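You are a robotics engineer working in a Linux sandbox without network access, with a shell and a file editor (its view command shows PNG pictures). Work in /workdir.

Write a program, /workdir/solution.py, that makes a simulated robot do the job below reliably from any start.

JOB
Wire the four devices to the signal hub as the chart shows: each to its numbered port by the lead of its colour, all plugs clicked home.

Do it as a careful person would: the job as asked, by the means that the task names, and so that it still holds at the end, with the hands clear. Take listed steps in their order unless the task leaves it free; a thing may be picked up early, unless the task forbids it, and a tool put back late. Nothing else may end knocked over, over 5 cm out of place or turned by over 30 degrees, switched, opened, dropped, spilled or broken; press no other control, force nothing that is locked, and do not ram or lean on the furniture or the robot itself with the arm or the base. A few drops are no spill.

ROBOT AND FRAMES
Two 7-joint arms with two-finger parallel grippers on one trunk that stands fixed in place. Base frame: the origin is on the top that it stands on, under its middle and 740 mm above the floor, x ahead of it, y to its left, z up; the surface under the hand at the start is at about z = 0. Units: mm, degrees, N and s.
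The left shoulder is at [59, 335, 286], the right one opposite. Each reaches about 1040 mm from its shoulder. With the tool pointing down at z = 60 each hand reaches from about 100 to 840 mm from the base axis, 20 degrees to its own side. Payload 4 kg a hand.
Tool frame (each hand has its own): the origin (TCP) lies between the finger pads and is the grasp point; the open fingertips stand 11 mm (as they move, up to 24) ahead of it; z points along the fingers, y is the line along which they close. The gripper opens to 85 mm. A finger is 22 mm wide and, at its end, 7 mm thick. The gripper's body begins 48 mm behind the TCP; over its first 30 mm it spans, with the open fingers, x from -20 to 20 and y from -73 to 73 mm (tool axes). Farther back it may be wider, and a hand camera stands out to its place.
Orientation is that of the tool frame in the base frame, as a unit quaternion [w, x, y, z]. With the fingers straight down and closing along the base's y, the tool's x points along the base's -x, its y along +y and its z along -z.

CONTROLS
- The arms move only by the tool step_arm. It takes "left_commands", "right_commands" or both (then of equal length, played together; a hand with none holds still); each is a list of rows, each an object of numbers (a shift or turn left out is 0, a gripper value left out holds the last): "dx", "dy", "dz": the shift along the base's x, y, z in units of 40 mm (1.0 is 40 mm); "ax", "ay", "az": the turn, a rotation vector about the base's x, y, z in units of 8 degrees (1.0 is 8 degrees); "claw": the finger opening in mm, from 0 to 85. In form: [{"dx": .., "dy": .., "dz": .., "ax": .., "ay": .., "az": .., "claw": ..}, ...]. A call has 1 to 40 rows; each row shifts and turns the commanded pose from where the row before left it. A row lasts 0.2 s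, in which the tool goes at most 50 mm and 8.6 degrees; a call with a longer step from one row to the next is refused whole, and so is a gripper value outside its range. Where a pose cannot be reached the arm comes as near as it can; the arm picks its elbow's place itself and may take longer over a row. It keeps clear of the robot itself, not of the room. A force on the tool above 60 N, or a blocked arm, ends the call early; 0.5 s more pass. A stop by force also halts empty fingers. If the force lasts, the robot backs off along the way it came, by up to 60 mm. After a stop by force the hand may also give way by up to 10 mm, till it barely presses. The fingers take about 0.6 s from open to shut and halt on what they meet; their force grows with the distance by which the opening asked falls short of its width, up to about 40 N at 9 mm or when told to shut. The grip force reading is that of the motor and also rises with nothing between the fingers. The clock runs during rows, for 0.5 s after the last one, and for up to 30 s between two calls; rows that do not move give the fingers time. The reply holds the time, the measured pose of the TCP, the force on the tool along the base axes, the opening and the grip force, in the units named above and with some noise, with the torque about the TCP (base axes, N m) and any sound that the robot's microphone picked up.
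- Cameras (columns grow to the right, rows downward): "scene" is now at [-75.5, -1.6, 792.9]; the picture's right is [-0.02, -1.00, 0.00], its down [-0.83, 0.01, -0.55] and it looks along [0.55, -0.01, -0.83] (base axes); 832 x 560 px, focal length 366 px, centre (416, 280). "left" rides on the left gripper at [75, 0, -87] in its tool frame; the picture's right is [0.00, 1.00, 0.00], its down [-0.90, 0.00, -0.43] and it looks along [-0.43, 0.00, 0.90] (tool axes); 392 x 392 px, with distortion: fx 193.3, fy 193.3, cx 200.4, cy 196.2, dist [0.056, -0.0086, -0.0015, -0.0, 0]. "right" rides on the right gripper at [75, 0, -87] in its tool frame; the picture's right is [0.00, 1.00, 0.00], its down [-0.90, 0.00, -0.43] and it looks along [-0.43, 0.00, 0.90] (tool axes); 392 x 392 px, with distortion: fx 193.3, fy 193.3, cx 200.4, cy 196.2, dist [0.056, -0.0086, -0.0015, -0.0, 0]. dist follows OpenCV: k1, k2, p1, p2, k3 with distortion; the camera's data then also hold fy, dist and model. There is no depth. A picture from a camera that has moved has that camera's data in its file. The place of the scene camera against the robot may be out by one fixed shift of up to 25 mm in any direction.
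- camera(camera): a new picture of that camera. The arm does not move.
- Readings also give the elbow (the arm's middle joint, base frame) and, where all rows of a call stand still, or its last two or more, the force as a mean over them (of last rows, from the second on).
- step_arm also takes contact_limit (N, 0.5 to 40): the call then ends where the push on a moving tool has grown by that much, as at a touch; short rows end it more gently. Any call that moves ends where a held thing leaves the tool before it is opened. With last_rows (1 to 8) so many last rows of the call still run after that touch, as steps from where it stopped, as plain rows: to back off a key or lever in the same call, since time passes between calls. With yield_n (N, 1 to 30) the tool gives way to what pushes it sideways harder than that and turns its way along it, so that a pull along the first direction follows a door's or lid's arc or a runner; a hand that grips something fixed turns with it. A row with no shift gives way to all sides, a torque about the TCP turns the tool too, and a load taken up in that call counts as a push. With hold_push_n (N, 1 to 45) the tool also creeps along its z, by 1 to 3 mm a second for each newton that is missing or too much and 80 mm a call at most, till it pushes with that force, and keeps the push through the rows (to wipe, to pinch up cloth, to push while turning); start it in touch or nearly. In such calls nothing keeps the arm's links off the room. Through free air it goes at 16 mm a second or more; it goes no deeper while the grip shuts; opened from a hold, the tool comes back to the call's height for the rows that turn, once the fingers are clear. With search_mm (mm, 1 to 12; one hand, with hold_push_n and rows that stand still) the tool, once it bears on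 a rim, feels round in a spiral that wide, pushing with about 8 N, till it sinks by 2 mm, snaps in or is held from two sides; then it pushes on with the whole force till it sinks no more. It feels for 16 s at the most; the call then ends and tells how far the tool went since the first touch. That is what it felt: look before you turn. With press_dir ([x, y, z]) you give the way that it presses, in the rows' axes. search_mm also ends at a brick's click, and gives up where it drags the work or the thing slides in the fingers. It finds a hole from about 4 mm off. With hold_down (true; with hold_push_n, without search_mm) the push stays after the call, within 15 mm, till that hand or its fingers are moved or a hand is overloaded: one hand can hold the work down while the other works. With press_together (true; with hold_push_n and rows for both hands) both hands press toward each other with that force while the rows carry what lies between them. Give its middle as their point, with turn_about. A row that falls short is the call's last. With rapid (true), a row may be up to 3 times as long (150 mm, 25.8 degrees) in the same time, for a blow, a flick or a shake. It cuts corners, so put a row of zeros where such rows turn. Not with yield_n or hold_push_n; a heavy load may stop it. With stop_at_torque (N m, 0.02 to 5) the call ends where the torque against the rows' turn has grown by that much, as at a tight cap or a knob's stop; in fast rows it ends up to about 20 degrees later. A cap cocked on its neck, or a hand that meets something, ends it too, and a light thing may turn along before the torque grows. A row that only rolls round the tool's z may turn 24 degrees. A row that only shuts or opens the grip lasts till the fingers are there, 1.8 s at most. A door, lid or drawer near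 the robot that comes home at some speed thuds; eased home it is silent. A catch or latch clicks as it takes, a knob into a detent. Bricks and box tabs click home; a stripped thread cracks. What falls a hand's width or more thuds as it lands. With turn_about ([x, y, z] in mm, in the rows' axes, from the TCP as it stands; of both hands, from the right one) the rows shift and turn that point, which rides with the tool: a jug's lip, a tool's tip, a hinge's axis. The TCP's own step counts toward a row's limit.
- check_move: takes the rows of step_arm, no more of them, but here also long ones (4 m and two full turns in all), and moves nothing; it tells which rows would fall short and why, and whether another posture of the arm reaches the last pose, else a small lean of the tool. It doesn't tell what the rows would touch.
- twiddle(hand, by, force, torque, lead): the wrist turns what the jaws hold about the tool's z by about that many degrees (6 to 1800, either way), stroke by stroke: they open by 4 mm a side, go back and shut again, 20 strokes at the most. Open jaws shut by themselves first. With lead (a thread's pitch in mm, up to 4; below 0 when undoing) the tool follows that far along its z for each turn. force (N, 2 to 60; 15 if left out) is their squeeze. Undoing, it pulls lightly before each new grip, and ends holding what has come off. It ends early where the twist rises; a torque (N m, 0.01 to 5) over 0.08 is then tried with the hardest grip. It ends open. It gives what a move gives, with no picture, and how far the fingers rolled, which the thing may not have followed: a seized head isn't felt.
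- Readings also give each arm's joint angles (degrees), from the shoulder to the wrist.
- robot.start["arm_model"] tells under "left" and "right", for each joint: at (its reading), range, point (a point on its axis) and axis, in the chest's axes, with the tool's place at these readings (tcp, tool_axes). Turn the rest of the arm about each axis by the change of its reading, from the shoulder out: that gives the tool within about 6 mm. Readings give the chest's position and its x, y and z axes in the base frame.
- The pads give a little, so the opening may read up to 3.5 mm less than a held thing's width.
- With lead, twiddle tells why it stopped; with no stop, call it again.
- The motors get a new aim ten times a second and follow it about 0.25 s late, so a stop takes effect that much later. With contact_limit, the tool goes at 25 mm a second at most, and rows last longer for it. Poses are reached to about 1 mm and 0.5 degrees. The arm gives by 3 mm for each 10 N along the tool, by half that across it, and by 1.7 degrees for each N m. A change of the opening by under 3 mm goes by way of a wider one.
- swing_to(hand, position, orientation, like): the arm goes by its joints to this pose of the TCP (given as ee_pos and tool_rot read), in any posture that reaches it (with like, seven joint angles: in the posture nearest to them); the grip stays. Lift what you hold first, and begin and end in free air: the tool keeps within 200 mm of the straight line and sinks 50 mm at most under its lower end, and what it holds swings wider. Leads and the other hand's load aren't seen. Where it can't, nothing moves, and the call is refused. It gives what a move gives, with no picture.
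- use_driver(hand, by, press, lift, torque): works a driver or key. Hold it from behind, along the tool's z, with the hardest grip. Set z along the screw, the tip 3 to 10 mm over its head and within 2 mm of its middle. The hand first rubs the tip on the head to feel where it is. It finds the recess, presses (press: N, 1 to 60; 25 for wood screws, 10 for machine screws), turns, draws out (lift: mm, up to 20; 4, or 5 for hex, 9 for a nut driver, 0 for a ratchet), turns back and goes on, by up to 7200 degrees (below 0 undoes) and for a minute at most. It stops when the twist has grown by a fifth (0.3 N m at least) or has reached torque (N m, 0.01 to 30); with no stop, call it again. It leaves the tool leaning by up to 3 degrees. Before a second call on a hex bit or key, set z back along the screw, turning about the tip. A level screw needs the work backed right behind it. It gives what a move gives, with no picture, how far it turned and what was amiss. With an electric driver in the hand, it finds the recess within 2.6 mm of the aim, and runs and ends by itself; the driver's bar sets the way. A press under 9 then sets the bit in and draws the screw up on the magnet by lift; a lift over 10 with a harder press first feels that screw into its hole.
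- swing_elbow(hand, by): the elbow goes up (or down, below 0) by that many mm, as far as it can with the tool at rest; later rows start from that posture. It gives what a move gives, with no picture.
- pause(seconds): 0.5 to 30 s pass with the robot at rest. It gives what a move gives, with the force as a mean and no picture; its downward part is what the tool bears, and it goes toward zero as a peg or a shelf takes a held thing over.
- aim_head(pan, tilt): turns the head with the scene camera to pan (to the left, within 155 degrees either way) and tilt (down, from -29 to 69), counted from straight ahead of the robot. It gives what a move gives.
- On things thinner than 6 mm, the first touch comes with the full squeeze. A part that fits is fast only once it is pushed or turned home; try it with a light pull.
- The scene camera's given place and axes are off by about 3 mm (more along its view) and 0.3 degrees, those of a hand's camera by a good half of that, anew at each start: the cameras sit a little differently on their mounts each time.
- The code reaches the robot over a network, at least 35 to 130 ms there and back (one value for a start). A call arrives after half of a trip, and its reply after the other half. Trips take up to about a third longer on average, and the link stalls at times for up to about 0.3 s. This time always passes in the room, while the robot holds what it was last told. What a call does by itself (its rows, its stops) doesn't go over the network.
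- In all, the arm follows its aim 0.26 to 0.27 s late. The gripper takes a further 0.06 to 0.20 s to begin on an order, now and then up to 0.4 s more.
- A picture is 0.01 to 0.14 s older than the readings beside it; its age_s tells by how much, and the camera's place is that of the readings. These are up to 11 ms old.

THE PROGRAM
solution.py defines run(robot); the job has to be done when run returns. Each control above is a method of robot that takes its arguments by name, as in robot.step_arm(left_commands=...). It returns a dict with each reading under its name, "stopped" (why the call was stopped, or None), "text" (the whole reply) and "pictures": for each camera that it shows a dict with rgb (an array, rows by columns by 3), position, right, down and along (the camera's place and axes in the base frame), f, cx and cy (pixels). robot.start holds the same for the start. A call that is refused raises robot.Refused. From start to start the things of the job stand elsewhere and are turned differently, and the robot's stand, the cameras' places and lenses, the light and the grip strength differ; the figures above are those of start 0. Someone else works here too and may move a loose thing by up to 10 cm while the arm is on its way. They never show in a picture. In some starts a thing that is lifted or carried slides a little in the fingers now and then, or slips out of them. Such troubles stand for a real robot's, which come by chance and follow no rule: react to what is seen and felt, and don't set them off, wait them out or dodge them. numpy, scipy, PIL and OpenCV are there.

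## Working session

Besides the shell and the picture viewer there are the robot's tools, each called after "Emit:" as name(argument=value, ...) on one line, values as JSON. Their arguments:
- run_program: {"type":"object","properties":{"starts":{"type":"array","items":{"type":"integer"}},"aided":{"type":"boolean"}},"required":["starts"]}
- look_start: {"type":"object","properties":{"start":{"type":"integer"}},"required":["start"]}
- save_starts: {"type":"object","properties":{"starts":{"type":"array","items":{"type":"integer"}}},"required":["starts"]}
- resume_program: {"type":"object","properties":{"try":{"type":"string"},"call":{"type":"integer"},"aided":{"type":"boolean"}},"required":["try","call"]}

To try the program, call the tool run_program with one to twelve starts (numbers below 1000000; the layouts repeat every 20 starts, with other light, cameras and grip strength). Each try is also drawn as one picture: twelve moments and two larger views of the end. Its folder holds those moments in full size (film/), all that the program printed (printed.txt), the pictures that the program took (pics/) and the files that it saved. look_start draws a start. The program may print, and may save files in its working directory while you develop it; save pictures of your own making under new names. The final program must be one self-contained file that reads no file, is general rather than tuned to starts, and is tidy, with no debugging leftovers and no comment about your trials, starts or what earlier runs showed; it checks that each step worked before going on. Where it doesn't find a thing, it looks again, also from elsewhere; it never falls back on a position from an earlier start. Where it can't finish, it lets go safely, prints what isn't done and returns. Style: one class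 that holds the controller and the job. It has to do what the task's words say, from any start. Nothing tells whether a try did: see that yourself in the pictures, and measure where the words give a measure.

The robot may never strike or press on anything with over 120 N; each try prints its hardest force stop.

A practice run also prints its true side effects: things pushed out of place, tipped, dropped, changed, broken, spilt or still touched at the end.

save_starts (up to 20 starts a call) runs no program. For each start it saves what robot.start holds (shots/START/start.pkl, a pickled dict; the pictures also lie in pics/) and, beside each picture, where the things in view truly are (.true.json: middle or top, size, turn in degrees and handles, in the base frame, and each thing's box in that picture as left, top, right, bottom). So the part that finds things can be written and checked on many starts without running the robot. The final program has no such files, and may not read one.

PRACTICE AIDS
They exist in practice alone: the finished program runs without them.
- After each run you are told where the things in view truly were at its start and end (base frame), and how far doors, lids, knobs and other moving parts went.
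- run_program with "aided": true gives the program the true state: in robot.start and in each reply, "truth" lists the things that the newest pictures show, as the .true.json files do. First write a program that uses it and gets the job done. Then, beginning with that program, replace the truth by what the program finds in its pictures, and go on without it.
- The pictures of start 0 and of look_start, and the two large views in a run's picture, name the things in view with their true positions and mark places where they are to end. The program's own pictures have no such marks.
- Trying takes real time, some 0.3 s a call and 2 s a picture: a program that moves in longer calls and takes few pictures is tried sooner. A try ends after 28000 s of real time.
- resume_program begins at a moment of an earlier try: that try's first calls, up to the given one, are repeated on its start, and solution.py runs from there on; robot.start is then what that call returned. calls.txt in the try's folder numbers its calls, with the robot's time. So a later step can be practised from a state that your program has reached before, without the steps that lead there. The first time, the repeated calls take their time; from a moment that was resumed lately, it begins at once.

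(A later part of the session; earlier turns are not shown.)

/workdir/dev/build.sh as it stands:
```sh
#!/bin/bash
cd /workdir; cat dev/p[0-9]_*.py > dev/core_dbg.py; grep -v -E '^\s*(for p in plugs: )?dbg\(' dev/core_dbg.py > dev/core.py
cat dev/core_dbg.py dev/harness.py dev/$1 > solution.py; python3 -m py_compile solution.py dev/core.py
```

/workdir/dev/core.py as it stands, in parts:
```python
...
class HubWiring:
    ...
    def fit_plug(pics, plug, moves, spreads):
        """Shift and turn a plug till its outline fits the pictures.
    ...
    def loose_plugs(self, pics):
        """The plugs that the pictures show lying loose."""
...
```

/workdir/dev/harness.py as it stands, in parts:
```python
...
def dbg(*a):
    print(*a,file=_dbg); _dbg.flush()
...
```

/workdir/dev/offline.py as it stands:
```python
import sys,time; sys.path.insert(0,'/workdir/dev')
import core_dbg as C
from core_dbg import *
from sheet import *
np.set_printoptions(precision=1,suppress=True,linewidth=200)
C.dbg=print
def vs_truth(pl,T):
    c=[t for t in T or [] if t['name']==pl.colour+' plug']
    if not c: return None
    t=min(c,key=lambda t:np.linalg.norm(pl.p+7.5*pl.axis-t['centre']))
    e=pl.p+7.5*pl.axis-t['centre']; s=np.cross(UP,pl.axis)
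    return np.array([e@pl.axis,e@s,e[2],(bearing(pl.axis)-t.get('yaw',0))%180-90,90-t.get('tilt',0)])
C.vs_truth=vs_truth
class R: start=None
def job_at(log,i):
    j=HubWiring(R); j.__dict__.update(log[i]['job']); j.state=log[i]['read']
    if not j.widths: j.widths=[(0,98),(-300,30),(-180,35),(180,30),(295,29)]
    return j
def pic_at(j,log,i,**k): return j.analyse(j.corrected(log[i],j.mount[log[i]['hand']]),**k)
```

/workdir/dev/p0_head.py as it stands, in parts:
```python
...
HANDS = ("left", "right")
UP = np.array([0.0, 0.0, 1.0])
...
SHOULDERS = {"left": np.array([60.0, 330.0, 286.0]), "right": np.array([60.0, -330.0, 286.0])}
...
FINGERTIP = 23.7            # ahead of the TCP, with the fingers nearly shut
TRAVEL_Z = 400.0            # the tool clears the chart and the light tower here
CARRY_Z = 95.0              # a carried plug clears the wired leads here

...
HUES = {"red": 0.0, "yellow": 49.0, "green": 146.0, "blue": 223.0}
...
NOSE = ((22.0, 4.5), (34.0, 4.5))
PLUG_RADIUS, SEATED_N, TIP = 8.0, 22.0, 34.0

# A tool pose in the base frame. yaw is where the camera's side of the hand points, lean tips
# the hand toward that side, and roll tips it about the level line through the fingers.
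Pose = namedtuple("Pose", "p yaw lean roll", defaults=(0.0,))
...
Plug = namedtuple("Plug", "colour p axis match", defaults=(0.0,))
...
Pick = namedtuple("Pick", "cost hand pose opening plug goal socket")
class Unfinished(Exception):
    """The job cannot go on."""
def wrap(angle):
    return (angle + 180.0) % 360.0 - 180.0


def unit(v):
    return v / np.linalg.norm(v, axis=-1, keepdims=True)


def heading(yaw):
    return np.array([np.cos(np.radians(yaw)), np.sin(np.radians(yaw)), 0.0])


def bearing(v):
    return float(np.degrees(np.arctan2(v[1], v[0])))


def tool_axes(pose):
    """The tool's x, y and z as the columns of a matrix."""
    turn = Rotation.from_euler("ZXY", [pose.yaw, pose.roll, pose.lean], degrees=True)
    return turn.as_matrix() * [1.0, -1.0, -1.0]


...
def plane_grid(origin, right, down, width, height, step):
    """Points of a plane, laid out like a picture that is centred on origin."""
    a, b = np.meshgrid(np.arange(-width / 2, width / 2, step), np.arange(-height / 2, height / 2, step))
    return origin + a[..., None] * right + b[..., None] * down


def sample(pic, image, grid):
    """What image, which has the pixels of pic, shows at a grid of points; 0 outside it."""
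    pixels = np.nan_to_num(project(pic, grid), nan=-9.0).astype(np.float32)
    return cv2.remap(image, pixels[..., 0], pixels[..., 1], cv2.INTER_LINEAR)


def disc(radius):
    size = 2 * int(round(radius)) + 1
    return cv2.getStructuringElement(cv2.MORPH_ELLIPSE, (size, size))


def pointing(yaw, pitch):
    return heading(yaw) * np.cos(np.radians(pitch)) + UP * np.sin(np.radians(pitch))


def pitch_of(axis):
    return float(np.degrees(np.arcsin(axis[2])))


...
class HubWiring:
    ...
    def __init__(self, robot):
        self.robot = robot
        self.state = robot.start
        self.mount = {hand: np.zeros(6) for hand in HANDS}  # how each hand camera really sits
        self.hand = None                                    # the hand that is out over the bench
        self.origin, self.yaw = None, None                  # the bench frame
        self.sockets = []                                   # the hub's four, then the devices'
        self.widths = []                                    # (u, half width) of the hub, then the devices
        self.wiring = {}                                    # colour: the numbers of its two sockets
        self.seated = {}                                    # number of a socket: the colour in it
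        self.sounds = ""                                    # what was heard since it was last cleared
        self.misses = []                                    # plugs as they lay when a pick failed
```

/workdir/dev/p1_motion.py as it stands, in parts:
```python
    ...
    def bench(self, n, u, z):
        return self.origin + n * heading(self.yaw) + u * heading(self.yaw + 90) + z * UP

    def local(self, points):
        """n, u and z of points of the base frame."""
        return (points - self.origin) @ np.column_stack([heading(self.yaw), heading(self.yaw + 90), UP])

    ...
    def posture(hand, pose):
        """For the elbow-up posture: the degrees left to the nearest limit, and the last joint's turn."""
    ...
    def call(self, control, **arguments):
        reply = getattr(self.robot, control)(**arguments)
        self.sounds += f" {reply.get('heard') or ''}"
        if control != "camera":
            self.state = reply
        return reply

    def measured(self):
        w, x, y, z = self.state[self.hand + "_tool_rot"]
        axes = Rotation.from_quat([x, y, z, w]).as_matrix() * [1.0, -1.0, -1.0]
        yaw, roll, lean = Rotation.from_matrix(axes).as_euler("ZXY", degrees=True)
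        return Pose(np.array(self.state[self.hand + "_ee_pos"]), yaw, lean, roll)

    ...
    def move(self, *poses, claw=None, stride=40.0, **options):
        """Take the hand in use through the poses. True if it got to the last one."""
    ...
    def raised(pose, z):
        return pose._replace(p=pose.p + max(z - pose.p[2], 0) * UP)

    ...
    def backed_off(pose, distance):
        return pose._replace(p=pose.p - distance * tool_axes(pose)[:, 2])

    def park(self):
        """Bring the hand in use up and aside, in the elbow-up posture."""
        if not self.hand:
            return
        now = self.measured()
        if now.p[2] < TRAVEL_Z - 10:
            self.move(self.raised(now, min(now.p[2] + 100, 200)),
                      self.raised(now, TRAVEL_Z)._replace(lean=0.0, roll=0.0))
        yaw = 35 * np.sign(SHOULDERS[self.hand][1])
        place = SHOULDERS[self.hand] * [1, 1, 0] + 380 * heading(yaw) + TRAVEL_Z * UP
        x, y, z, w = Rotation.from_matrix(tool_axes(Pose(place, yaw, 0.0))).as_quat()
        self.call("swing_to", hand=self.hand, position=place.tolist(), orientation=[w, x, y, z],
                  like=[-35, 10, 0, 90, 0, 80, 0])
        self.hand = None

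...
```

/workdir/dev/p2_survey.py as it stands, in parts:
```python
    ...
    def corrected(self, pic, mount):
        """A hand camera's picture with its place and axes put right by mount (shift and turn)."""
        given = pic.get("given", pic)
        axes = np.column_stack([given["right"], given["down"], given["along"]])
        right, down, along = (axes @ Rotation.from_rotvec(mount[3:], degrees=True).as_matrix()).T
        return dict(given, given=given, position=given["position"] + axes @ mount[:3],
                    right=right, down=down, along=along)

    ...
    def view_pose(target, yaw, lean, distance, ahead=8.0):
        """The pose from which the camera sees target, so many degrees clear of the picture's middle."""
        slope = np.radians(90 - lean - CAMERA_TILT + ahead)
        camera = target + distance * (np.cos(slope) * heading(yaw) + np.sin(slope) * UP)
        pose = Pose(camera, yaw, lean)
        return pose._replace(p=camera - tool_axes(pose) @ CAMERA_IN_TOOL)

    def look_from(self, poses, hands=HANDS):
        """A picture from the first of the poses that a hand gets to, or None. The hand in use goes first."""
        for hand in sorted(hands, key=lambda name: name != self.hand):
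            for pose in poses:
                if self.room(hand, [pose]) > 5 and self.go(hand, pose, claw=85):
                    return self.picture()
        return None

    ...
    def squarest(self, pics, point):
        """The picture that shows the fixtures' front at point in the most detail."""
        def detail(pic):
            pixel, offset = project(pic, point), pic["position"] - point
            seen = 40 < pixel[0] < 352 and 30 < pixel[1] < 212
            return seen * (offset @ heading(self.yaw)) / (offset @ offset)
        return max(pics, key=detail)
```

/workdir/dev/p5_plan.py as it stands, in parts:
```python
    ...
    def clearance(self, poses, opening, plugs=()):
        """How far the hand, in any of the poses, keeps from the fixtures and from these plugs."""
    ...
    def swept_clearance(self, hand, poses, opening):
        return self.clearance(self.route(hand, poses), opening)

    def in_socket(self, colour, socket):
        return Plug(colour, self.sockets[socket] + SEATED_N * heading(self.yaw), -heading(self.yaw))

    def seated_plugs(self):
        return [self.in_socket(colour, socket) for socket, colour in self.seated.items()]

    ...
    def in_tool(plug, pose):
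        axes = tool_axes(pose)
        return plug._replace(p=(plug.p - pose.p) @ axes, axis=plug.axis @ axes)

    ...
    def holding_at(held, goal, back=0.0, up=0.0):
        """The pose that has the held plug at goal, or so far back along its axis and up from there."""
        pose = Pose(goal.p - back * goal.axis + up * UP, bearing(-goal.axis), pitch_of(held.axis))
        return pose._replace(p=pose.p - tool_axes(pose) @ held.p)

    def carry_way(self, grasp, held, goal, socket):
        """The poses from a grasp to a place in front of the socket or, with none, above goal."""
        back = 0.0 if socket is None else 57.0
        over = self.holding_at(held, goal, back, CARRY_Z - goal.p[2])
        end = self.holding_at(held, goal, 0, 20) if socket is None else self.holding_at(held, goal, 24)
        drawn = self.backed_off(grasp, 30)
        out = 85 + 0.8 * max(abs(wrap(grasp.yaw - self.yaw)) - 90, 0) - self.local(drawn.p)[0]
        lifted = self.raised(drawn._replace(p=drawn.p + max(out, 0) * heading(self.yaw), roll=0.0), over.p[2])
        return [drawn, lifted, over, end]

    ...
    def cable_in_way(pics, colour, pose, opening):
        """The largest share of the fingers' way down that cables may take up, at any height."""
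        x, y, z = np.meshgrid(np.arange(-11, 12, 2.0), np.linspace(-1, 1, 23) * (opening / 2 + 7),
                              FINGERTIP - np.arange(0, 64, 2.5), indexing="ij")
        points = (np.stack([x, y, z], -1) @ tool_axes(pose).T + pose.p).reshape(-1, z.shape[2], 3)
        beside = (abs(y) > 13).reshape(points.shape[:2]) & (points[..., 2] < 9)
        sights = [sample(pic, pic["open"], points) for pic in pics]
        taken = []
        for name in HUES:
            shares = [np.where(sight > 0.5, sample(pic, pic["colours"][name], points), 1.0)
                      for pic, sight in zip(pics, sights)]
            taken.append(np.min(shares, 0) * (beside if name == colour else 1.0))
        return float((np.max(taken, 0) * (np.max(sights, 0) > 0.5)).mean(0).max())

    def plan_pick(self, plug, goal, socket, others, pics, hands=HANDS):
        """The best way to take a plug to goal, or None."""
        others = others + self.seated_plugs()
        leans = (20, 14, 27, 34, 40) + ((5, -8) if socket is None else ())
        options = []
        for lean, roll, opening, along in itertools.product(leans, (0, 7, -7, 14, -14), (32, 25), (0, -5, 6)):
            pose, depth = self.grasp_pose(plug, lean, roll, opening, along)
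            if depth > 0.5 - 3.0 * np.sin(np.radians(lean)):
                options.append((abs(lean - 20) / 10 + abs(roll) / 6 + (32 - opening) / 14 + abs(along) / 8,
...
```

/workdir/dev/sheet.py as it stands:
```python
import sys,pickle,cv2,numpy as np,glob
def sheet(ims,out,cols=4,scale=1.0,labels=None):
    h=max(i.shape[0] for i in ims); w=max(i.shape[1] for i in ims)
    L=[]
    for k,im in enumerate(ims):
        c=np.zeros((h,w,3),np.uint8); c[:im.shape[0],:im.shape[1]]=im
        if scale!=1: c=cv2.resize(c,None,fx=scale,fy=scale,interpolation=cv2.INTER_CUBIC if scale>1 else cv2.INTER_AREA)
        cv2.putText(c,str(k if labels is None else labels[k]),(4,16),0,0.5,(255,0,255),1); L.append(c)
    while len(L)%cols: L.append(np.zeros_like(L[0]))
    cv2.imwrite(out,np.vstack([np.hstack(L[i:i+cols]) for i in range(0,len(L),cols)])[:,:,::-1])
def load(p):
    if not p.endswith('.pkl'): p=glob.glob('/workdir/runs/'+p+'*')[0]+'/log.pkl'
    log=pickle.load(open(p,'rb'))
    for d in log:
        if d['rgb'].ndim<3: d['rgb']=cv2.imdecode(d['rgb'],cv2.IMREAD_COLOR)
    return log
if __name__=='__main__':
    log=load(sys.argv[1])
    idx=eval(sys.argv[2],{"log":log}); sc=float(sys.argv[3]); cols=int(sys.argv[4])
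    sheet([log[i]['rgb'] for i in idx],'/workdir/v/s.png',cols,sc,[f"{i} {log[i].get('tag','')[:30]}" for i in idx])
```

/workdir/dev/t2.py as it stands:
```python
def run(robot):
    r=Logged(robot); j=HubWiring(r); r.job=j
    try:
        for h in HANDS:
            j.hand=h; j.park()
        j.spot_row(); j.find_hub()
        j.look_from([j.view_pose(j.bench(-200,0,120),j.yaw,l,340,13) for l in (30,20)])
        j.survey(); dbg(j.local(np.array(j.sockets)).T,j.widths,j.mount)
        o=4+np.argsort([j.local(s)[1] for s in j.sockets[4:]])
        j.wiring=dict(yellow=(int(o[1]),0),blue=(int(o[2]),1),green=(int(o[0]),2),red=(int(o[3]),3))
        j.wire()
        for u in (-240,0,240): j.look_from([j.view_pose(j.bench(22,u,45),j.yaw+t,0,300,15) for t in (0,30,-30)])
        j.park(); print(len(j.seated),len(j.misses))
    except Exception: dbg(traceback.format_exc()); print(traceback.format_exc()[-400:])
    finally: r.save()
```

View /workdir/v/s.png

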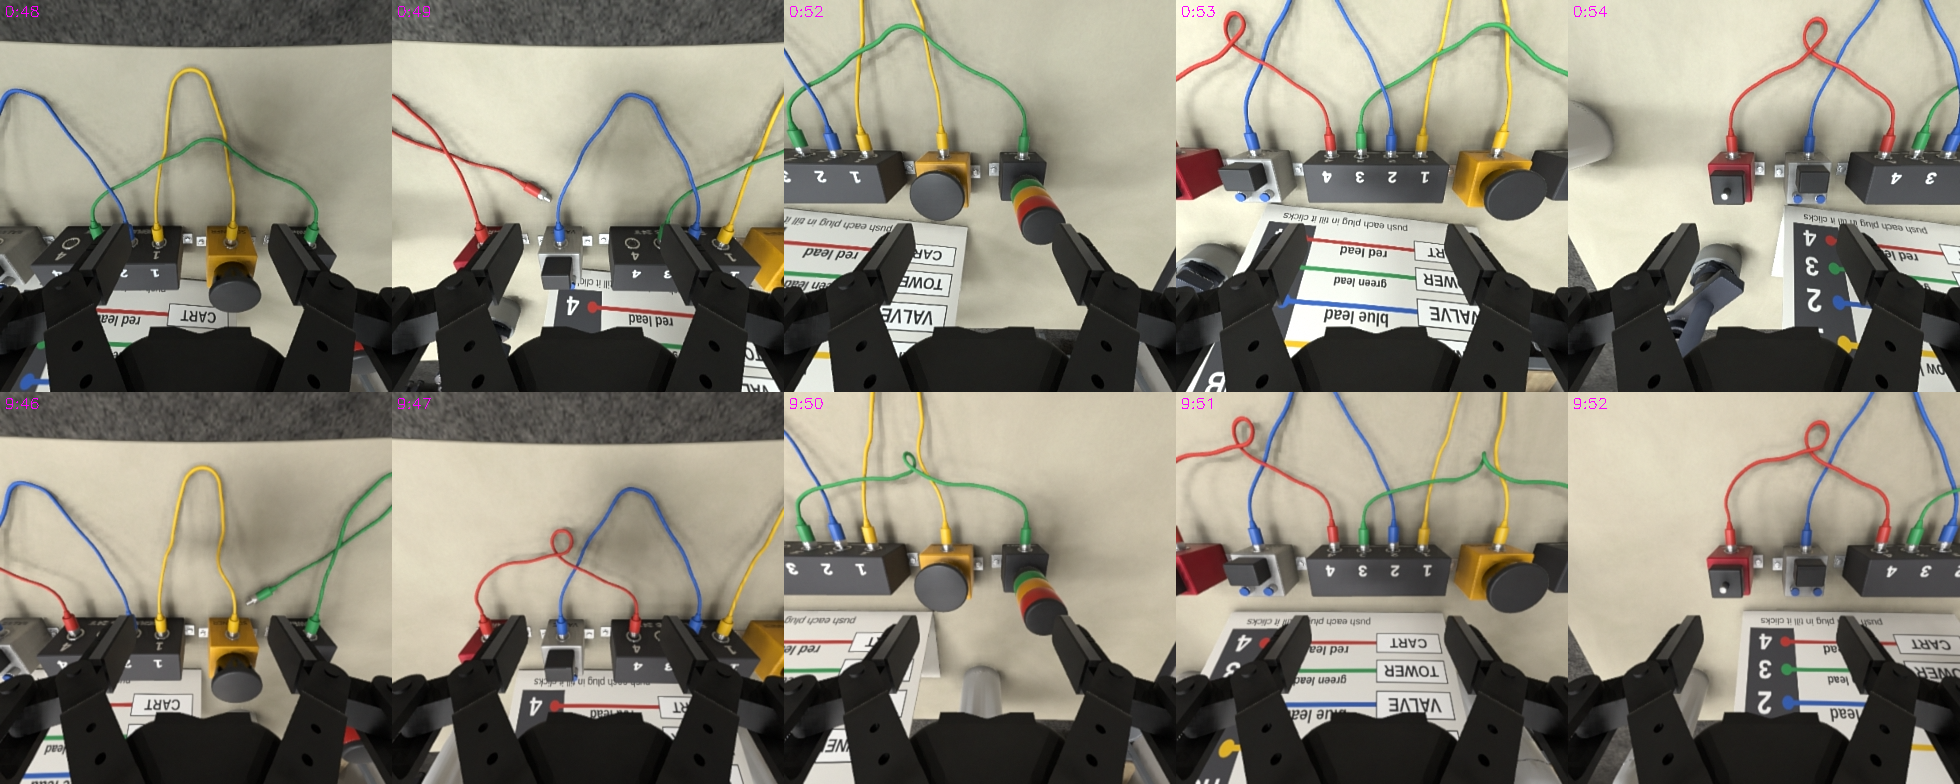

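```bash
cd /workdir && cat > dev/chartview.py <<'E'
import sys; sys.path.insert(0,'/workdir/dev')
from offline import *
ims=[]
for r in ('007_start16','007_start0','007_start9'):
    log=load(r); j=job_at(log,12)
    pic=j.corrected(log[2],j.mount[log[2]['hand']])
    up=np.cos(np.radians(30))*UP-np.sin(np.radians(30))*heading(j.yaw)
    g=plane_grid(j.bench(-200,20,120),heading(j.yaw+90),-up,520,340,1.0)
    a=sample(pic,pic['rgb'],g)
    pics=[j.corrected(d,j.mount[d['hand']]) for d in log[3:11]]
    row=[]
    for s in j.sockets:
        p=j.squarest(pics,s); g=plane_grid(s,heading(j.yaw+90),-UP,70,84,0.5); row.append(sample(p,p['rgb'],g))
    b=np.vstack([np.hstack(row[:4]),np.hstack(row[4:])])
    raw=log[2]['rgb'][:340]
    ims.append(np.hstack([raw,a,np.pad(b,((0,4),(0,0),(0,0)))]))
cv2.imwrite('v/s.png',np.vstack(ims)[:,:,::-1])
E
python3 dev/chartview.py
```

```text
(no output)
```

View /workdir/v/s.png

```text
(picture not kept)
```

```bash
cd /workdir && cat > dev/p3_chart.py <<'E'

    # ------------------------------------------------------------------ reading the chart

    def lettering(self, pics, socket, z, width):
        """The print on a fixture's front, z above a socket: bright on black, cut to its size."""
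        pic = self.squarest(pics, socket)
        grid = plane_grid(socket + z * UP, heading(self.yaw + 90), -UP, width, 19, 0.4)
        grey = sample(pic, pic["rgb"].astype(np.float32), grid).mean(2)
        ink = grey - np.median(np.vstack([grey[:4], grey[-4:]]))
        ink *= np.sign(ink.mean())
        rows, columns = np.nonzero(ink > 0.45 * np.percentile(ink, 99))
        (top, bottom), (left, right) = np.percentile([rows, columns], [0.5, 99.5], axis=1).T.astype(int)
        return ink[max(top - 3, 0):bottom + 4, max(left - 5, 0):right + 6]

    @staticmethod
    def likeness(patch, lettering):
        """How well some part of a patch, a third as high as it, matches the lettering."""
        best = 0.0
        for share, stretch in itertools.product(np.geomspace(0.3, 0.8, 14), (0.86, 0.93, 1.0, 1.07, 1.15)):
            scale = share * len(patch) / len(lettering)
            template = cv2.resize(lettering, None, fx=scale * stretch, fy=scale, interpolation=cv2.INTER_AREA)
            if template.shape[1] <= patch.shape[1]:
                best = max(best, float(cv2.matchTemplate(patch, template, cv2.TM_CCOEFF_NORMED).max()))
        return best

    def pair_up(self, patches, letterings):
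        """For each patch the number of the lettering that it shows, or None if that isn't plain."""
        scores = np.array([[self.likeness(patch, lettering) for lettering in letterings] for patch in patches])
        dbg(np.round(scores * 100))
        orders = sorted(itertools.permutations(range(4)), key=lambda order: -scores[range(4), order].sum())
        best, next_best = scores[range(4), orders[0]], scores[range(4), orders[1]]
        return orders[0] if best.min() > 0.45 and best.sum() - next_best.sum() > 0.12 else None

    def chart_lines(self, pic):
        """The chart seen squarely, and for each colour the left and right end of its line; None if one lacks."""
        slope = np.cos(np.radians(30)) * UP - np.sin(np.radians(30)) * heading(self.yaw)
        grid = plane_grid(self.bench(-200, 20, 120), heading(self.yaw + 90), -slope, 640, 300, 1.0)
        rgb = sample(pic, pic["rgb"].astype(np.float32), grid) + 1.0
        paper = np.percentile(rgb[60:240, 200:440].reshape(-1, 3), 70, axis=0).astype(np.float32)
        hue, saturation, value = cv2.split(cv2.cvtColor(rgb / paper, cv2.COLOR_RGB2HSV))
        ends = {}
        for colour, own in HUES.items():
            mask = (abs(wrap(hue - own)) < 25) & (saturation > 0.3) & (value > 0.25)
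            labels, count = ndimage.label(cv2.morphologyEx(mask.astype(np.uint8), cv2.MORPH_CLOSE, disc(4)))
            parts = [np.argwhere(labels == k)[:, ::-1] for k in range(1, count + 1)]
            lines = [part for part in parts if 150 < np.ptp(part[:, 0]) < 300 and len(part) < 14 * np.ptp(part[:, 0])]
            if len(lines) != 1:
                return None
            xs = np.array([lines[0][:, 0].min(), lines[0][:, 0].max()])
            ends[colour] = np.column_stack([xs, np.polyval(np.polyfit(*lines[0].T, 1), xs)])
        return rgb.mean(2), ends

    def decipher(self, pic, names, numbers):
        """The wiring that a picture of the chart shows, or None."""
        found = self.chart_lines(pic)
        if found is None:
            return None
        grey, ends = found
        along = np.mean([right - left for left, right in ends.values()], 0)

        def patch(middle, width):
            points = plane_grid(middle, along, along[::-1] * [-1, 1], width, 0.21, 0.004).astype(np.float32)
            return cv2.remap(grey, points[..., 0], points[..., 1], cv2.INTER_LINEAR)
        devices = self.pair_up([-patch(left - 0.29 * along, 0.66) for left, _ in ends.values()], names)
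        ports = self.pair_up([patch(right + 0.13 * along, 0.22) for _, right in ends.values()], numbers)
        if devices is None or ports is None:
            return None
        return {colour: (4 + device, port) for colour, device, port in zip(ends, devices, ports)}

    def read_chart(self, pics):
        """Follow each line of the chart to a name and a number, and match these with the fixtures' own."""
        numbers = [self.lettering(pics, socket, 25, 26) for socket in self.sockets[:4]]
        names = [self.lettering(pics, socket, -27, 2 * half - 5)
                 for socket, (_, half) in zip(self.sockets[4:], self.widths[1:])]
        for u, distance in ((0, 340), (60, 380), (-60, 380), (20, 310)):
            pic = self.look_from([self.view_pose(self.bench(-200, u, 120), self.yaw + turn, lean, distance, 13)
                                  for turn in (0, 15, -15) for lean in (30, 20)])
            self.wiring = pic and self.decipher(pic, names, numbers)
            if self.wiring:
                return
        raise Unfinished("the chart could not be read")
E
dev/build.sh t2.py; cat > dev/evalchart.py <<'E'
import sys,glob; sys.path.insert(0,'/workdir/dev')
from offline import *
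for r in sys.argv[1:]:
    log=load(r); j=job_at(log,12)
    ci=[i for i,d in enumerate(log) if 'read_chart' in d['tag']] or [2]
    pics=[j.corrected(d,j.mount[d['hand']]) for d in log if 'survey' in d['tag']]
    j.look_from=lambda *a: j.corrected(log[ci[0]],j.mount[log[ci[0]]['hand']])
    out=[]; C.dbg=lambda s: out.append(s)
    t=time.time(); j.read_chart(pics)
    print(r,{c:(round(j.local(j.sockets[a])[1]),b+1) for c,(a,b) in j.wiring.items()},round(time.time()-t,2)); print(np.hstack(out[:2]).astype(int))
E
python3 dev/evalchart.py 007_start16 007_start0 007_start9
```

```text
007_start16 {'red': (295, 4), 'yellow': (-180, 1), 'green': (-300, 3), 'blue': (180, 2)} 0.5
[[88 55 49 54 82 61 70 98]
 [55 51 68 69 97 74 79 79]
 [55 48 51 82 79 80 98 79]
 [51 78 47 55 74 97 80 76]]
007_start0 {'red': (295, 4), 'yellow': (-180, 1), 'green': (-300, 3), 'blue': (180, 2)} 0.46
[[37 91 50 39 81 59 60 98]
 [47 69 58 70 98 65 75 75]
 [40 54 90 45 70 78 97 73]
 [87 45 45 35 68 97 76 72]]
007_start9 {'red': (295, 4), 'yellow': (-180, 1), 'green': (-300, 3), 'blue': (180, 2)} 0.46
[[92 40 39 50 83 54 62 99]
 [62 45 83 59 98 65 74 72]
 [50 42 41 86 73 77 98 75]
 [46 90 37 49 67 97 79 73]]
```

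```bash
cd /workdir && python3 - <<'E'
s=open('dev/p0_head.py').read()
s=s.replace('''TRAVEL_Z = 400.0            # the tool clears the chart and the light tower here
''','''PARK_Z = 400.0
TRAVEL_Z = 310.0            # the tool clears the chart and the light tower here
''')
s=s.replace('''PLUG_RADIUS, SEATED_N, TIP = 8.0, 22.0, 34.0
''','''PLUG_RADIUS, SEATED_N, TIP = 8.0, 22.0, 34.0
CABLE_RADIUS, CABLE_LENGTH = 2.25, 430.0
''')
s=s.replace('''        self.misses = []                                    # plugs as they lay when a pick failed
''','''        self.misses = []                                    # plugs as they lay when a pick failed
        self.shifts = dict.fromkeys(HUES, 0)                # how often each lead was laid elsewhere
''')
open('dev/p0_head.py','w').write(s)

s=open('dev/p1_motion.py').read()
i=s.index('    def park(self):')
s=s[:i]+'''    def high_over(self, hand, pose):
        """The upright pose at travelling height over a pose, or as near to that as the arm reaches."""
        high = self.raised(pose, TRAVEL_Z)._replace(lean=0.0, roll=0.0)
        inward = unit((SHOULDERS[hand] - high.p) * [1, 1, 0])
        trials = [high._replace(p=high.p + shift * inward) for shift in range(0, 200, 15)]
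        return next((trial for trial in trials if self.room(hand, [trial]) > 6), high)

    def park(self):
        """Bring the hand in use up and aside, in the elbow-up posture."""
        if not self.hand:
            return
        now = self.measured()
        if now.p[2] < TRAVEL_Z:
            self.move(self.raised(now, 170), self.high_over(self.hand, now))
        if self.measured().p[2] < PARK_Z - 50:
            self.move(self.raised(self.measured(), PARK_Z - 50))
        yaw = 35 * np.sign(SHOULDERS[self.hand][1])
        place = SHOULDERS[self.hand] * [1, 1, 0] + 380 * heading(yaw) + PARK_Z * UP
        x, y, z, w = Rotation.from_matrix(tool_axes(Pose(place, yaw, 0.0))).as_quat()
        self.call("swing_to", hand=self.hand, position=place.tolist(), orientation=[w, x, y, z],
                  like=[-35, 10, 0, 90, 0, 80, 0])
        self.hand = None

    def go(self, hand, *poses, claw):
        """Bring an empty hand through poses above the bench; the other hand makes way."""
        way = []
        if hand != self.hand:
            self.park()
            self.hand = hand
            way = [self.high_over(hand, poses[0])]
        elif self.widths and self.swept_clearance(hand, [self.measured(), poses[0]], 85) < 8:
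            way = [self.high_over(hand, self.measured()), self.high_over(hand, poses[0])]
        return self.move(*way, *poses, claw=claw)
'''
s=s.replace('''        if now.p[2] < TRAVEL_Z:
            self.move(self.raised(now, 170), self.high_over(self.hand, now))
        if self.measured().p[2] < PARK_Z - 50:
            self.move(self.raised(self.measured(), PARK_Z - 50))
''','''        self.move(self.raised(now, 170), self.high_over(self.hand, self.raised(now, PARK_Z - 30)))
''')
open('dev/p1_motion.py','w').write(s)

s=open('dev/p5_plan.py').read()
i=s.index('    @staticmethod\n    def grasp_pose'); j=s.index('    @staticmethod\n    def holding_at')
s=s[:i]+'''    @staticmethod
    def grasp_pose(plug, lean=20, roll=0, opening=32, along=0, skew=0):
        """The pose with the plug's axis as deep between the pads as the table allows, and that depth."""
        pose = Pose(plug.p + along * plug.axis, bearing(-plug.axis) + skew, lean, roll)
        axes = tool_axes(pose)
        corner = 11 * abs(axes[2, 0]) + (opening / 2 + 7) * abs(axes[2, 1])
        depth = min((pose.p[2] - 1.3 - corner) / -axes[2, 2], 9.0)
        return pose._replace(p=pose.p - (FINGERTIP - depth) * axes[:, 2]), depth

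    def gripped(self, plug, pose):
        """The plug in the tool's frame, once the closing pads have centred it and turned it into line."""
        held = self.in_tool(plug._replace(axis=pointing(pose.yaw + 180, pitch_of(plug.axis))), pose)
        return held._replace(p=held.p * [1, 0, 1], axis=unit(held.axis * [1, 0, 1]))

'''+s[j:]
s=s.replace('back = 0.0 if socket is None else 57.0','back = 0.0 if socket is None else 36.0')
i=s.index('    def plan_pick')
s=s[:i]+'''    def grasps(self, plug, for_socket):
        """The ways to grasp a plug as (cost, pose, opening), the plainest first."""
        leans = (20, 14, 27, 34, 40) + (() if for_socket else (5, -8))
        styles = [(roll, opening, along, 0) for roll in (0, 7, -7, 14, -14) for opening in (32, 25)
                  for along in (0, -5, 6)]
        styles += [(roll, 25 + abs(skew) / 2, 2, skew) for roll in (0, 7, -7) for skew in (15, -15, 30, -30, 45, -45)]
        options = []
        for lean, (roll, opening, along, skew) in itertools.product(leans, styles):
            pose, depth = self.grasp_pose(plug, lean, roll, opening, along, skew)
            if depth > 0.5 - 3.0 * np.sin(np.radians(lean)):
                options.append((abs(lean - 20) / 10 + abs(roll) / 6 + max(32 - opening, 0) / 14 + abs(along) / 8
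                                + abs(skew) / 15, pose, opening))
        return sorted(options, key=lambda option: option[0])

    def plan_pick(self, plug, goal, socket, others, pics, hands=HANDS):
        """The best way to take a plug to goal, or None."""
        others = others + self.seated_plugs()
        best, limit = None, np.inf
        for cost, pose, opening in self.grasps(plug, socket is not None):
            if cost >= limit:
                break
            gap = self.clearance([self.backed_off(pose, back) for back in (0, 15, 40, 70)], opening, others)
            cost += max(7 - gap, 0) ** 2 / 10
            if gap < 0 or cost >= limit:
                continue
            cost += 25 * self.cable_in_way(pics, plug.colour, pose, opening)
            held = self.gripped(plug, pose)
            home = self.holding_at(held, goal)
            if cost >= limit or self.clearance([home], 30) < 2:
                continue
            way = [pose, *self.carry_way(pose, held, goal, socket), home]
            for hand in hands:
                room = self.room(hand, [self.backed_off(pose, 70), *way])
                total = cost + max(14 - room, 0) / 4 + 0.7 * (hand != self.hand)
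                if room > 0 and total < limit and self.swept_clearance(hand, way, 16) > 0:
                    best, limit = Pick(total, hand, pose, opening, plug, goal, socket), total
        return best

    def free_spot(self, colour, u, others, pics):
        """A clear place near u where a plug can lie facing the row, within the reach of a hand."""
        spots = []
        for n, aside, turn in itertools.product((105, 135, 75, 165), (0, 15, -15, 35, -35, 70, -70), (0, 30, -30)):
            spot = Plug(colour, self.bench(n, u + aside, PLUG_RADIUS), -heading(self.yaw + turn))
            pose, _ = self.grasp_pose(spot)
            room = max(self.room(hand, [pose]) for hand in HANDS)
            gap = self.clearance([pose], 32, others + self.seated_plugs())
            spots.append((abs(n - 105) / 30 + abs(aside) / 15 + abs(turn) / 20 + max(14 - room, 0) / 3
                          + max(12 - gap, 0) / 2 + 25 * self.cable_in_way(pics, colour, pose, 32), spot))
        return min(spots, key=lambda option: option[0])[1]

    # ------------------------------------------------------------------ choosing what to do next

    def u_of(self, socket):
        return self.local(self.sockets[socket])[1]

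    def overhang(self, sockets, point):
        """From 0 to 1: how much a lead that is plugged into these one or two sockets will hang over a point."""
        low, high = min(map(self.u_of, sockets)), max(map(self.u_of, sockets))
        apex = (75 + np.sqrt(max((CABLE_LENGTH - 80) ** 2 - (high - low) ** 2, 0)) / 2, (low + high) / 2)
        corners = np.array([(20, low), (75, low), apex, (75, high), (20, high)])
        arch = np.vstack([np.linspace(a, b, 20) for a, b in zip(corners, corners[1:])])
        place = self.local(point)[:2]
        near = np.exp(-(np.linalg.norm(arch - place, axis=1).min() / 38) ** 2)
        return max(near, 0.25 * (low < place[1] < high))

    def choices(self, plug, others):
        """What may be done with a loose plug: (drawback, socket, None) or (drawback, None, u to lay it at).

        The leads go into the devices first, the outer ones before the inner, and into the hub last. Free
        plugs are laid beside their devices, so that no lead is strung over a plug that is still to be taken.
        """
        device, port = self.wiring[plug.colour]
        mates = [other for other in others if other.colour == plug.colour]
        strangers = [other.p for other in others if other.colour != plug.colour]
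        empty = [self.sockets[k] + 60 * heading(self.yaw) for k in range(8) if k not in (device, port, *self.seated)]
        options = []
        for socket, other_end in ((device, port), (port, device)):
            if socket in self.seated:
                continue
            span = self.u_of(other_end) - self.u_of(socket)
            strung = [socket, other_end] if other_end in self.seated else [socket]
            drawback = 8 * sum(self.overhang(strung, point) for point in strangers)
            if other_end in self.seated:
                drawback += 3 * sum(self.overhang(strung, point) for point in empty)
            else:
                looped = any(np.cross(plug.axis, mate.p - plug.p)[2] * span > 0 for mate in mates)
                drawback += looped * abs(span) / 25 + (300 - abs(self.u_of(socket))) / 30
            options.append((drawback, socket, None))

        def exposure(point):
            return max([self.overhang(ends, point) for colour, ends in self.wiring.items()
                        if colour != plug.colour and not all(end in self.seated for end in ends)] + [0])
        shifts = self.shifts[plug.colour]
        lane = self.u_of(device) + 55 * np.sign(self.u_of(port) - self.u_of(device))
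        if device in self.seated and exposure(self.bench(105, lane, 0)) < 0.2 < exposure(plug.p) and shifts < 2:
            return options + [(1.0 + 3.0 * shifts, None, lane)]
        halfway = (self.local(plug.p)[1] + self.u_of(options[0][1])) / 2
        return options + [(10.0 + 5.0 * shifts, None, halfway)]

    def misses_of(self, plug):
        return sum(miss.colour == plug.colour and np.linalg.norm(miss.p - plug.p) < 15 for miss in self.misses)

    def next_pick(self, plugs, pics):
        """The best thing to do next with any of the loose plugs, or None."""
        options = []
        for plug in plugs:
            others = [other for other in plugs if other is not plug]
            doubt = 10 * max(0.8 - plug.match, 0) + 4.0 * self.misses_of(plug)
            if self.misses_of(plug) < 3:
                options += [(drawback + doubt, plug, others, socket, u)
                            for drawback, socket, u in self.choices(plug, others)]
        best = None
        for drawback, plug, others, socket, u in sorted(options, key=lambda option: option[0]):
            if best and drawback >= best.cost:
                break
            goal = (self.free_spot(plug.colour, u, others, pics) if socket is None
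                    else self.in_socket(plug.colour, socket))
            pick = self.plan_pick(plug, goal, socket, others, pics)
            dbg('   option', plug.colour, np.round(self.local(plug.p)), socket, u and round(u), round(drawback, 1), pick and round(pick.cost, 1))
            if pick and (best is None or pick.cost + drawback < best.cost):
                best = pick._replace(cost=pick.cost + drawback)
        return best
'''
s=s.replace("        sights = [sample(pic, pic[\"open\"], points) for pic in pics]\n","        sights = [sample(pic, pic[\"open\"], points) for pic in pics]\n")
open('dev/p5_plan.py','w').write(s)
E
dev/build.sh t2.py; python3 - <<'E'
import sys; sys.path.insert(0,'/workdir/dev')
from offline import *
for r,i in (('007_start16',11),('007_start0',11),('007_start9',11)):
    log=load(r); j=job_at(log,i+1); pics=[pic_at(j,log,k) for k in (i,i+1)]
    plugs=j.loose_plugs(pics); t=time.time()
    for p in plugs:
        others=[o for o in plugs if o is not p]
        pk=j.plan_pick(p,j.in_socket(p.colour,j.wiring[p.colour][0]),0,others,pics)
        print(p.colour,j.local(p.p).round(),round(wrap(bearing(p.axis)-j.yaw)),[(round(a,1),b) for a,b,c in j.choices(p,others)],pk and (round(pk.cost,1),pk.hand,pk.pose.lean,pk.pose.roll,pk.opening,round(wrap(pk.pose.yaw+180-bearing(p.axis)))))
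    print(r,time.time()-t)
for r in ('007_start0','007_start9'):
    log=load(r); j=job_at(log,len(log)-1); pics=[pic_at(j,log,k) for k in range(len(log)-3,len(log))]
    for c,ends in j.wiring.items():
        for k in ends:
            g=j.in_socket(c,k); f=j.fit_plug(pics,g,lambda v:g._replace(p=g.p-v[0]*g.axis),[5.0])
            t=min([t for d in log[-3:] for t in d['truth'] if t['name']==c+' plug'],key=lambda t:np.linalg.norm(t['centre']-g.p))
            print(r,c,k,round(j.local(f.p)[0]-22,1),round(f.match,2),'true',round(j.local(np.array(t['centre']))[0]+7.5-22,1))
E
```

```text
yellow [100. -25.   8.] 117 [(np.float64(17.3), 6), (np.float64(12.3), 0), (10.0, None)] (0.0, 'right', 20, 0, 32, 0)
yellow [138.  -7.   8.] 116 [(np.float64(21.8), 6), (np.float64(7.8), 0), (10.0, None)] (0.0, 'right', 20, 0, 32, 0)
blue [191.  88.   8.] -82 [(np.float64(22.4), 5), (np.float64(23.9), 1), (10.0, None)] (0.7, 'left', 20, 0, 32, 0)
blue [150.  82.   8.] -92 [(np.float64(14.3), 5), (np.float64(32.0), 1), (10.0, None)] (0.7, 'left', 20, 0, 32, 0)
green [  78. -179.    8.] 58 [(np.float64(12.9), 7), (np.float64(16.4), 2), (10.0, None)] (2.4, 'right', 20, -7, 32.5, 15)
green [  43. -156.    8.] 59 [(np.float64(-0.0), 7), (np.float64(29.3), 2), (10.0, None)] None
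red [ 96. 153.   8.] -98 [(np.float64(9.3), 4), (np.float64(20.7), 3), (10.0, None)] (0.7, 'left', 20, 0, 32, 0)
red [ 57. 157.   8.] -100 [(np.float64(0.2), 4), (np.float64(29.8), 3), (10.0, None)] (np.float64(2.2), 'left', 20, 7, 32, 0)
007_start16 0.3728296756744385
yellow [130.   2.   8.] 119 [(np.float64(8.9), 7), (np.float64(15.5), 0), (10.0, None)] (np.float64(0.3), 'right', 20, 0, 32, 0)
yellow [ 93. -19.   8.] 119 [(np.float64(4.4), 7), (np.float64(20.0), 0), (10.0, None)] (0.0, 'right', 20, 0, 32, 0)
blue [210. 118.   8.] -92 [(np.float64(12.1), 4), (np.float64(22.9), 1), (10.0, None)] (1.2, 'right', 20, -7, 32, 0)
blue [168. 119.   8.] -92 [(np.float64(4.0), 4), (np.float64(31.0), 1), (10.0, None)] (0.0, 'right', 20, 0, 32, 0)
green [ 98. -88.   8.] 127 [(np.float64(12.9), 6), (np.float64(18.7), 2), (10.0, None)] (np.float64(1.4), 'right', 14, 0, 32, 0)
green [  64. -113.    8.] 127 [(np.float64(-0.0), 6), (np.float64(31.6), 2), (10.0, None)] (np.float64(1.3), 'right', 14, 0, 32, 0)
red [79. 83.  8.] -101 [(np.float64(9.3), 5), (np.float64(10.8), 3), (10.0, None)] (0.0, 'right', 20, 0, 32, 0)
red [37. 89.  8.] -101 [(np.float64(0.2), 5), (np.float64(19.9), 3), (10.0, None)] (np.float64(2.5), 'right', 20, 7, 32.5, -15)
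007_start0 0.39974331855773926
yellow [106.  22.   8.] 91 [(np.float64(8.5), 6), (np.float64(20.4), 0), (10.0, None)] (np.float64(0.2), 'right', 20, 0, 32, 0)
yellow [65. 22.  8.] 91 [(np.float64(4.0), 6), (np.float64(24.9), 0), (10.0, None)] (1.2, 'right', 20, -7, 32, 0)
blue [208. 100.   8.] -118 [(np.float64(12.1), 5), (np.float64(18.5), 1), (10.0, None)] (np.float64(0.8), 'left', 20, 0, 32, 0)
blue [171. 120.   8.] -118 [(np.float64(4.0), 5), (np.float64(26.6), 1), (10.0, None)] (0.7, 'left', 20, 0, 32, 0)
green [ 93. -92.   8.] 76 [(np.float64(12.9), 7), (np.float64(40.9), 2), (10.0, None)] (4.3, 'right', 20, 0, 32, 0)
green [ 44. -79.   8.] 83 [(np.float64(-0.0), 7), (np.float64(53.8), 2), (10.0, None)] (6.3, 'right', 20, 0, 47.5, 45)
red [189.  17.   8.] -104 [(np.float64(9.3), 4), (np.float64(16.6), 3), (10.0, None)] (0.7, 'left', 20, 0, 32, 0)
red [149.  28.   8.] -105 [(np.float64(0.2), 4), (np.float64(25.6), 3), (10.0, None)] (0.7, 'left', 20, 0, 32, 0)
007_start9 0.6069951057434082
007_start0 yellow 7 1.0 0.86 true 3.7
007_start0 yellow 0 -0.9 0.85 true 0.2
007_start0 blue 4 -0.8 0.86 true -0.5
007_start0 blue 1 -0.5 0.83 true -0.5
007_start0 green 6 0.1 0.88 true 0.2
007_start0 green 2 0.3 0.74 true 3.1
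007_start0 red 5 -0.4 0.82 true -0.5
007_start0 red 3 -0.0 0.81 true 0.2
007_start9 yellow 6 -1.0 0.86 true -0.4
007_start9 yellow 0 -1.6 0.85 true -0.4
007_start9 blue 5 -0.7 0.84 true -0.5
007_start9 blue 1 0.3 0.85 true 3.5
007_start9 green 7 -1.7 0.69 true -0.4
007_start9 green 2 -0.5 0.8 true -0.5
007_start9 red 4 0.5 0.87 true 0.4
007_start9 red 3 0.6 0.89 true 3.5
```

```bash
cd /workdir && python3 - <<'E'
import sys; sys.path.insert(0,'/workdir/dev')
from offline import *
ims=[];lab=[]
for r in ('007_start0','007_start9'):
    log=load(r); j=job_at(log,len(log)-1); pics=[pic_at(j,log,k) for k in range(len(log)-3,len(log))]
    for c,ends in j.wiring.items():
        for k in ends:
            g=j.in_socket(c,k)
            pic=min(pics,key=lambda p:np.linalg.norm(p['position']-g.p))
            grid=plane_grid(g.p,heading(j.yaw+90),heading(j.yaw),50,90,0.25)
            im=sample(pic,pic['rgb'],grid).copy()
            for n in (-12,12,-22): im[int((45+n)*4),::6]=(255,255,255)
            t=min([t for d in log[-3:] for t in d['truth'] if t['name']==c+' plug'],key=lambda t:np.linalg.norm(t['centre']-g.p))
            ims.append(im); lab.append(f"{j.local(np.array(t['centre']))[0]+7.5-22:.1f} tilt{t['tilt']} z{t['centre'][2]}")
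sheet(ims,'v/s.png',8,1.0,lab)
E
```

```text
(no output)
```

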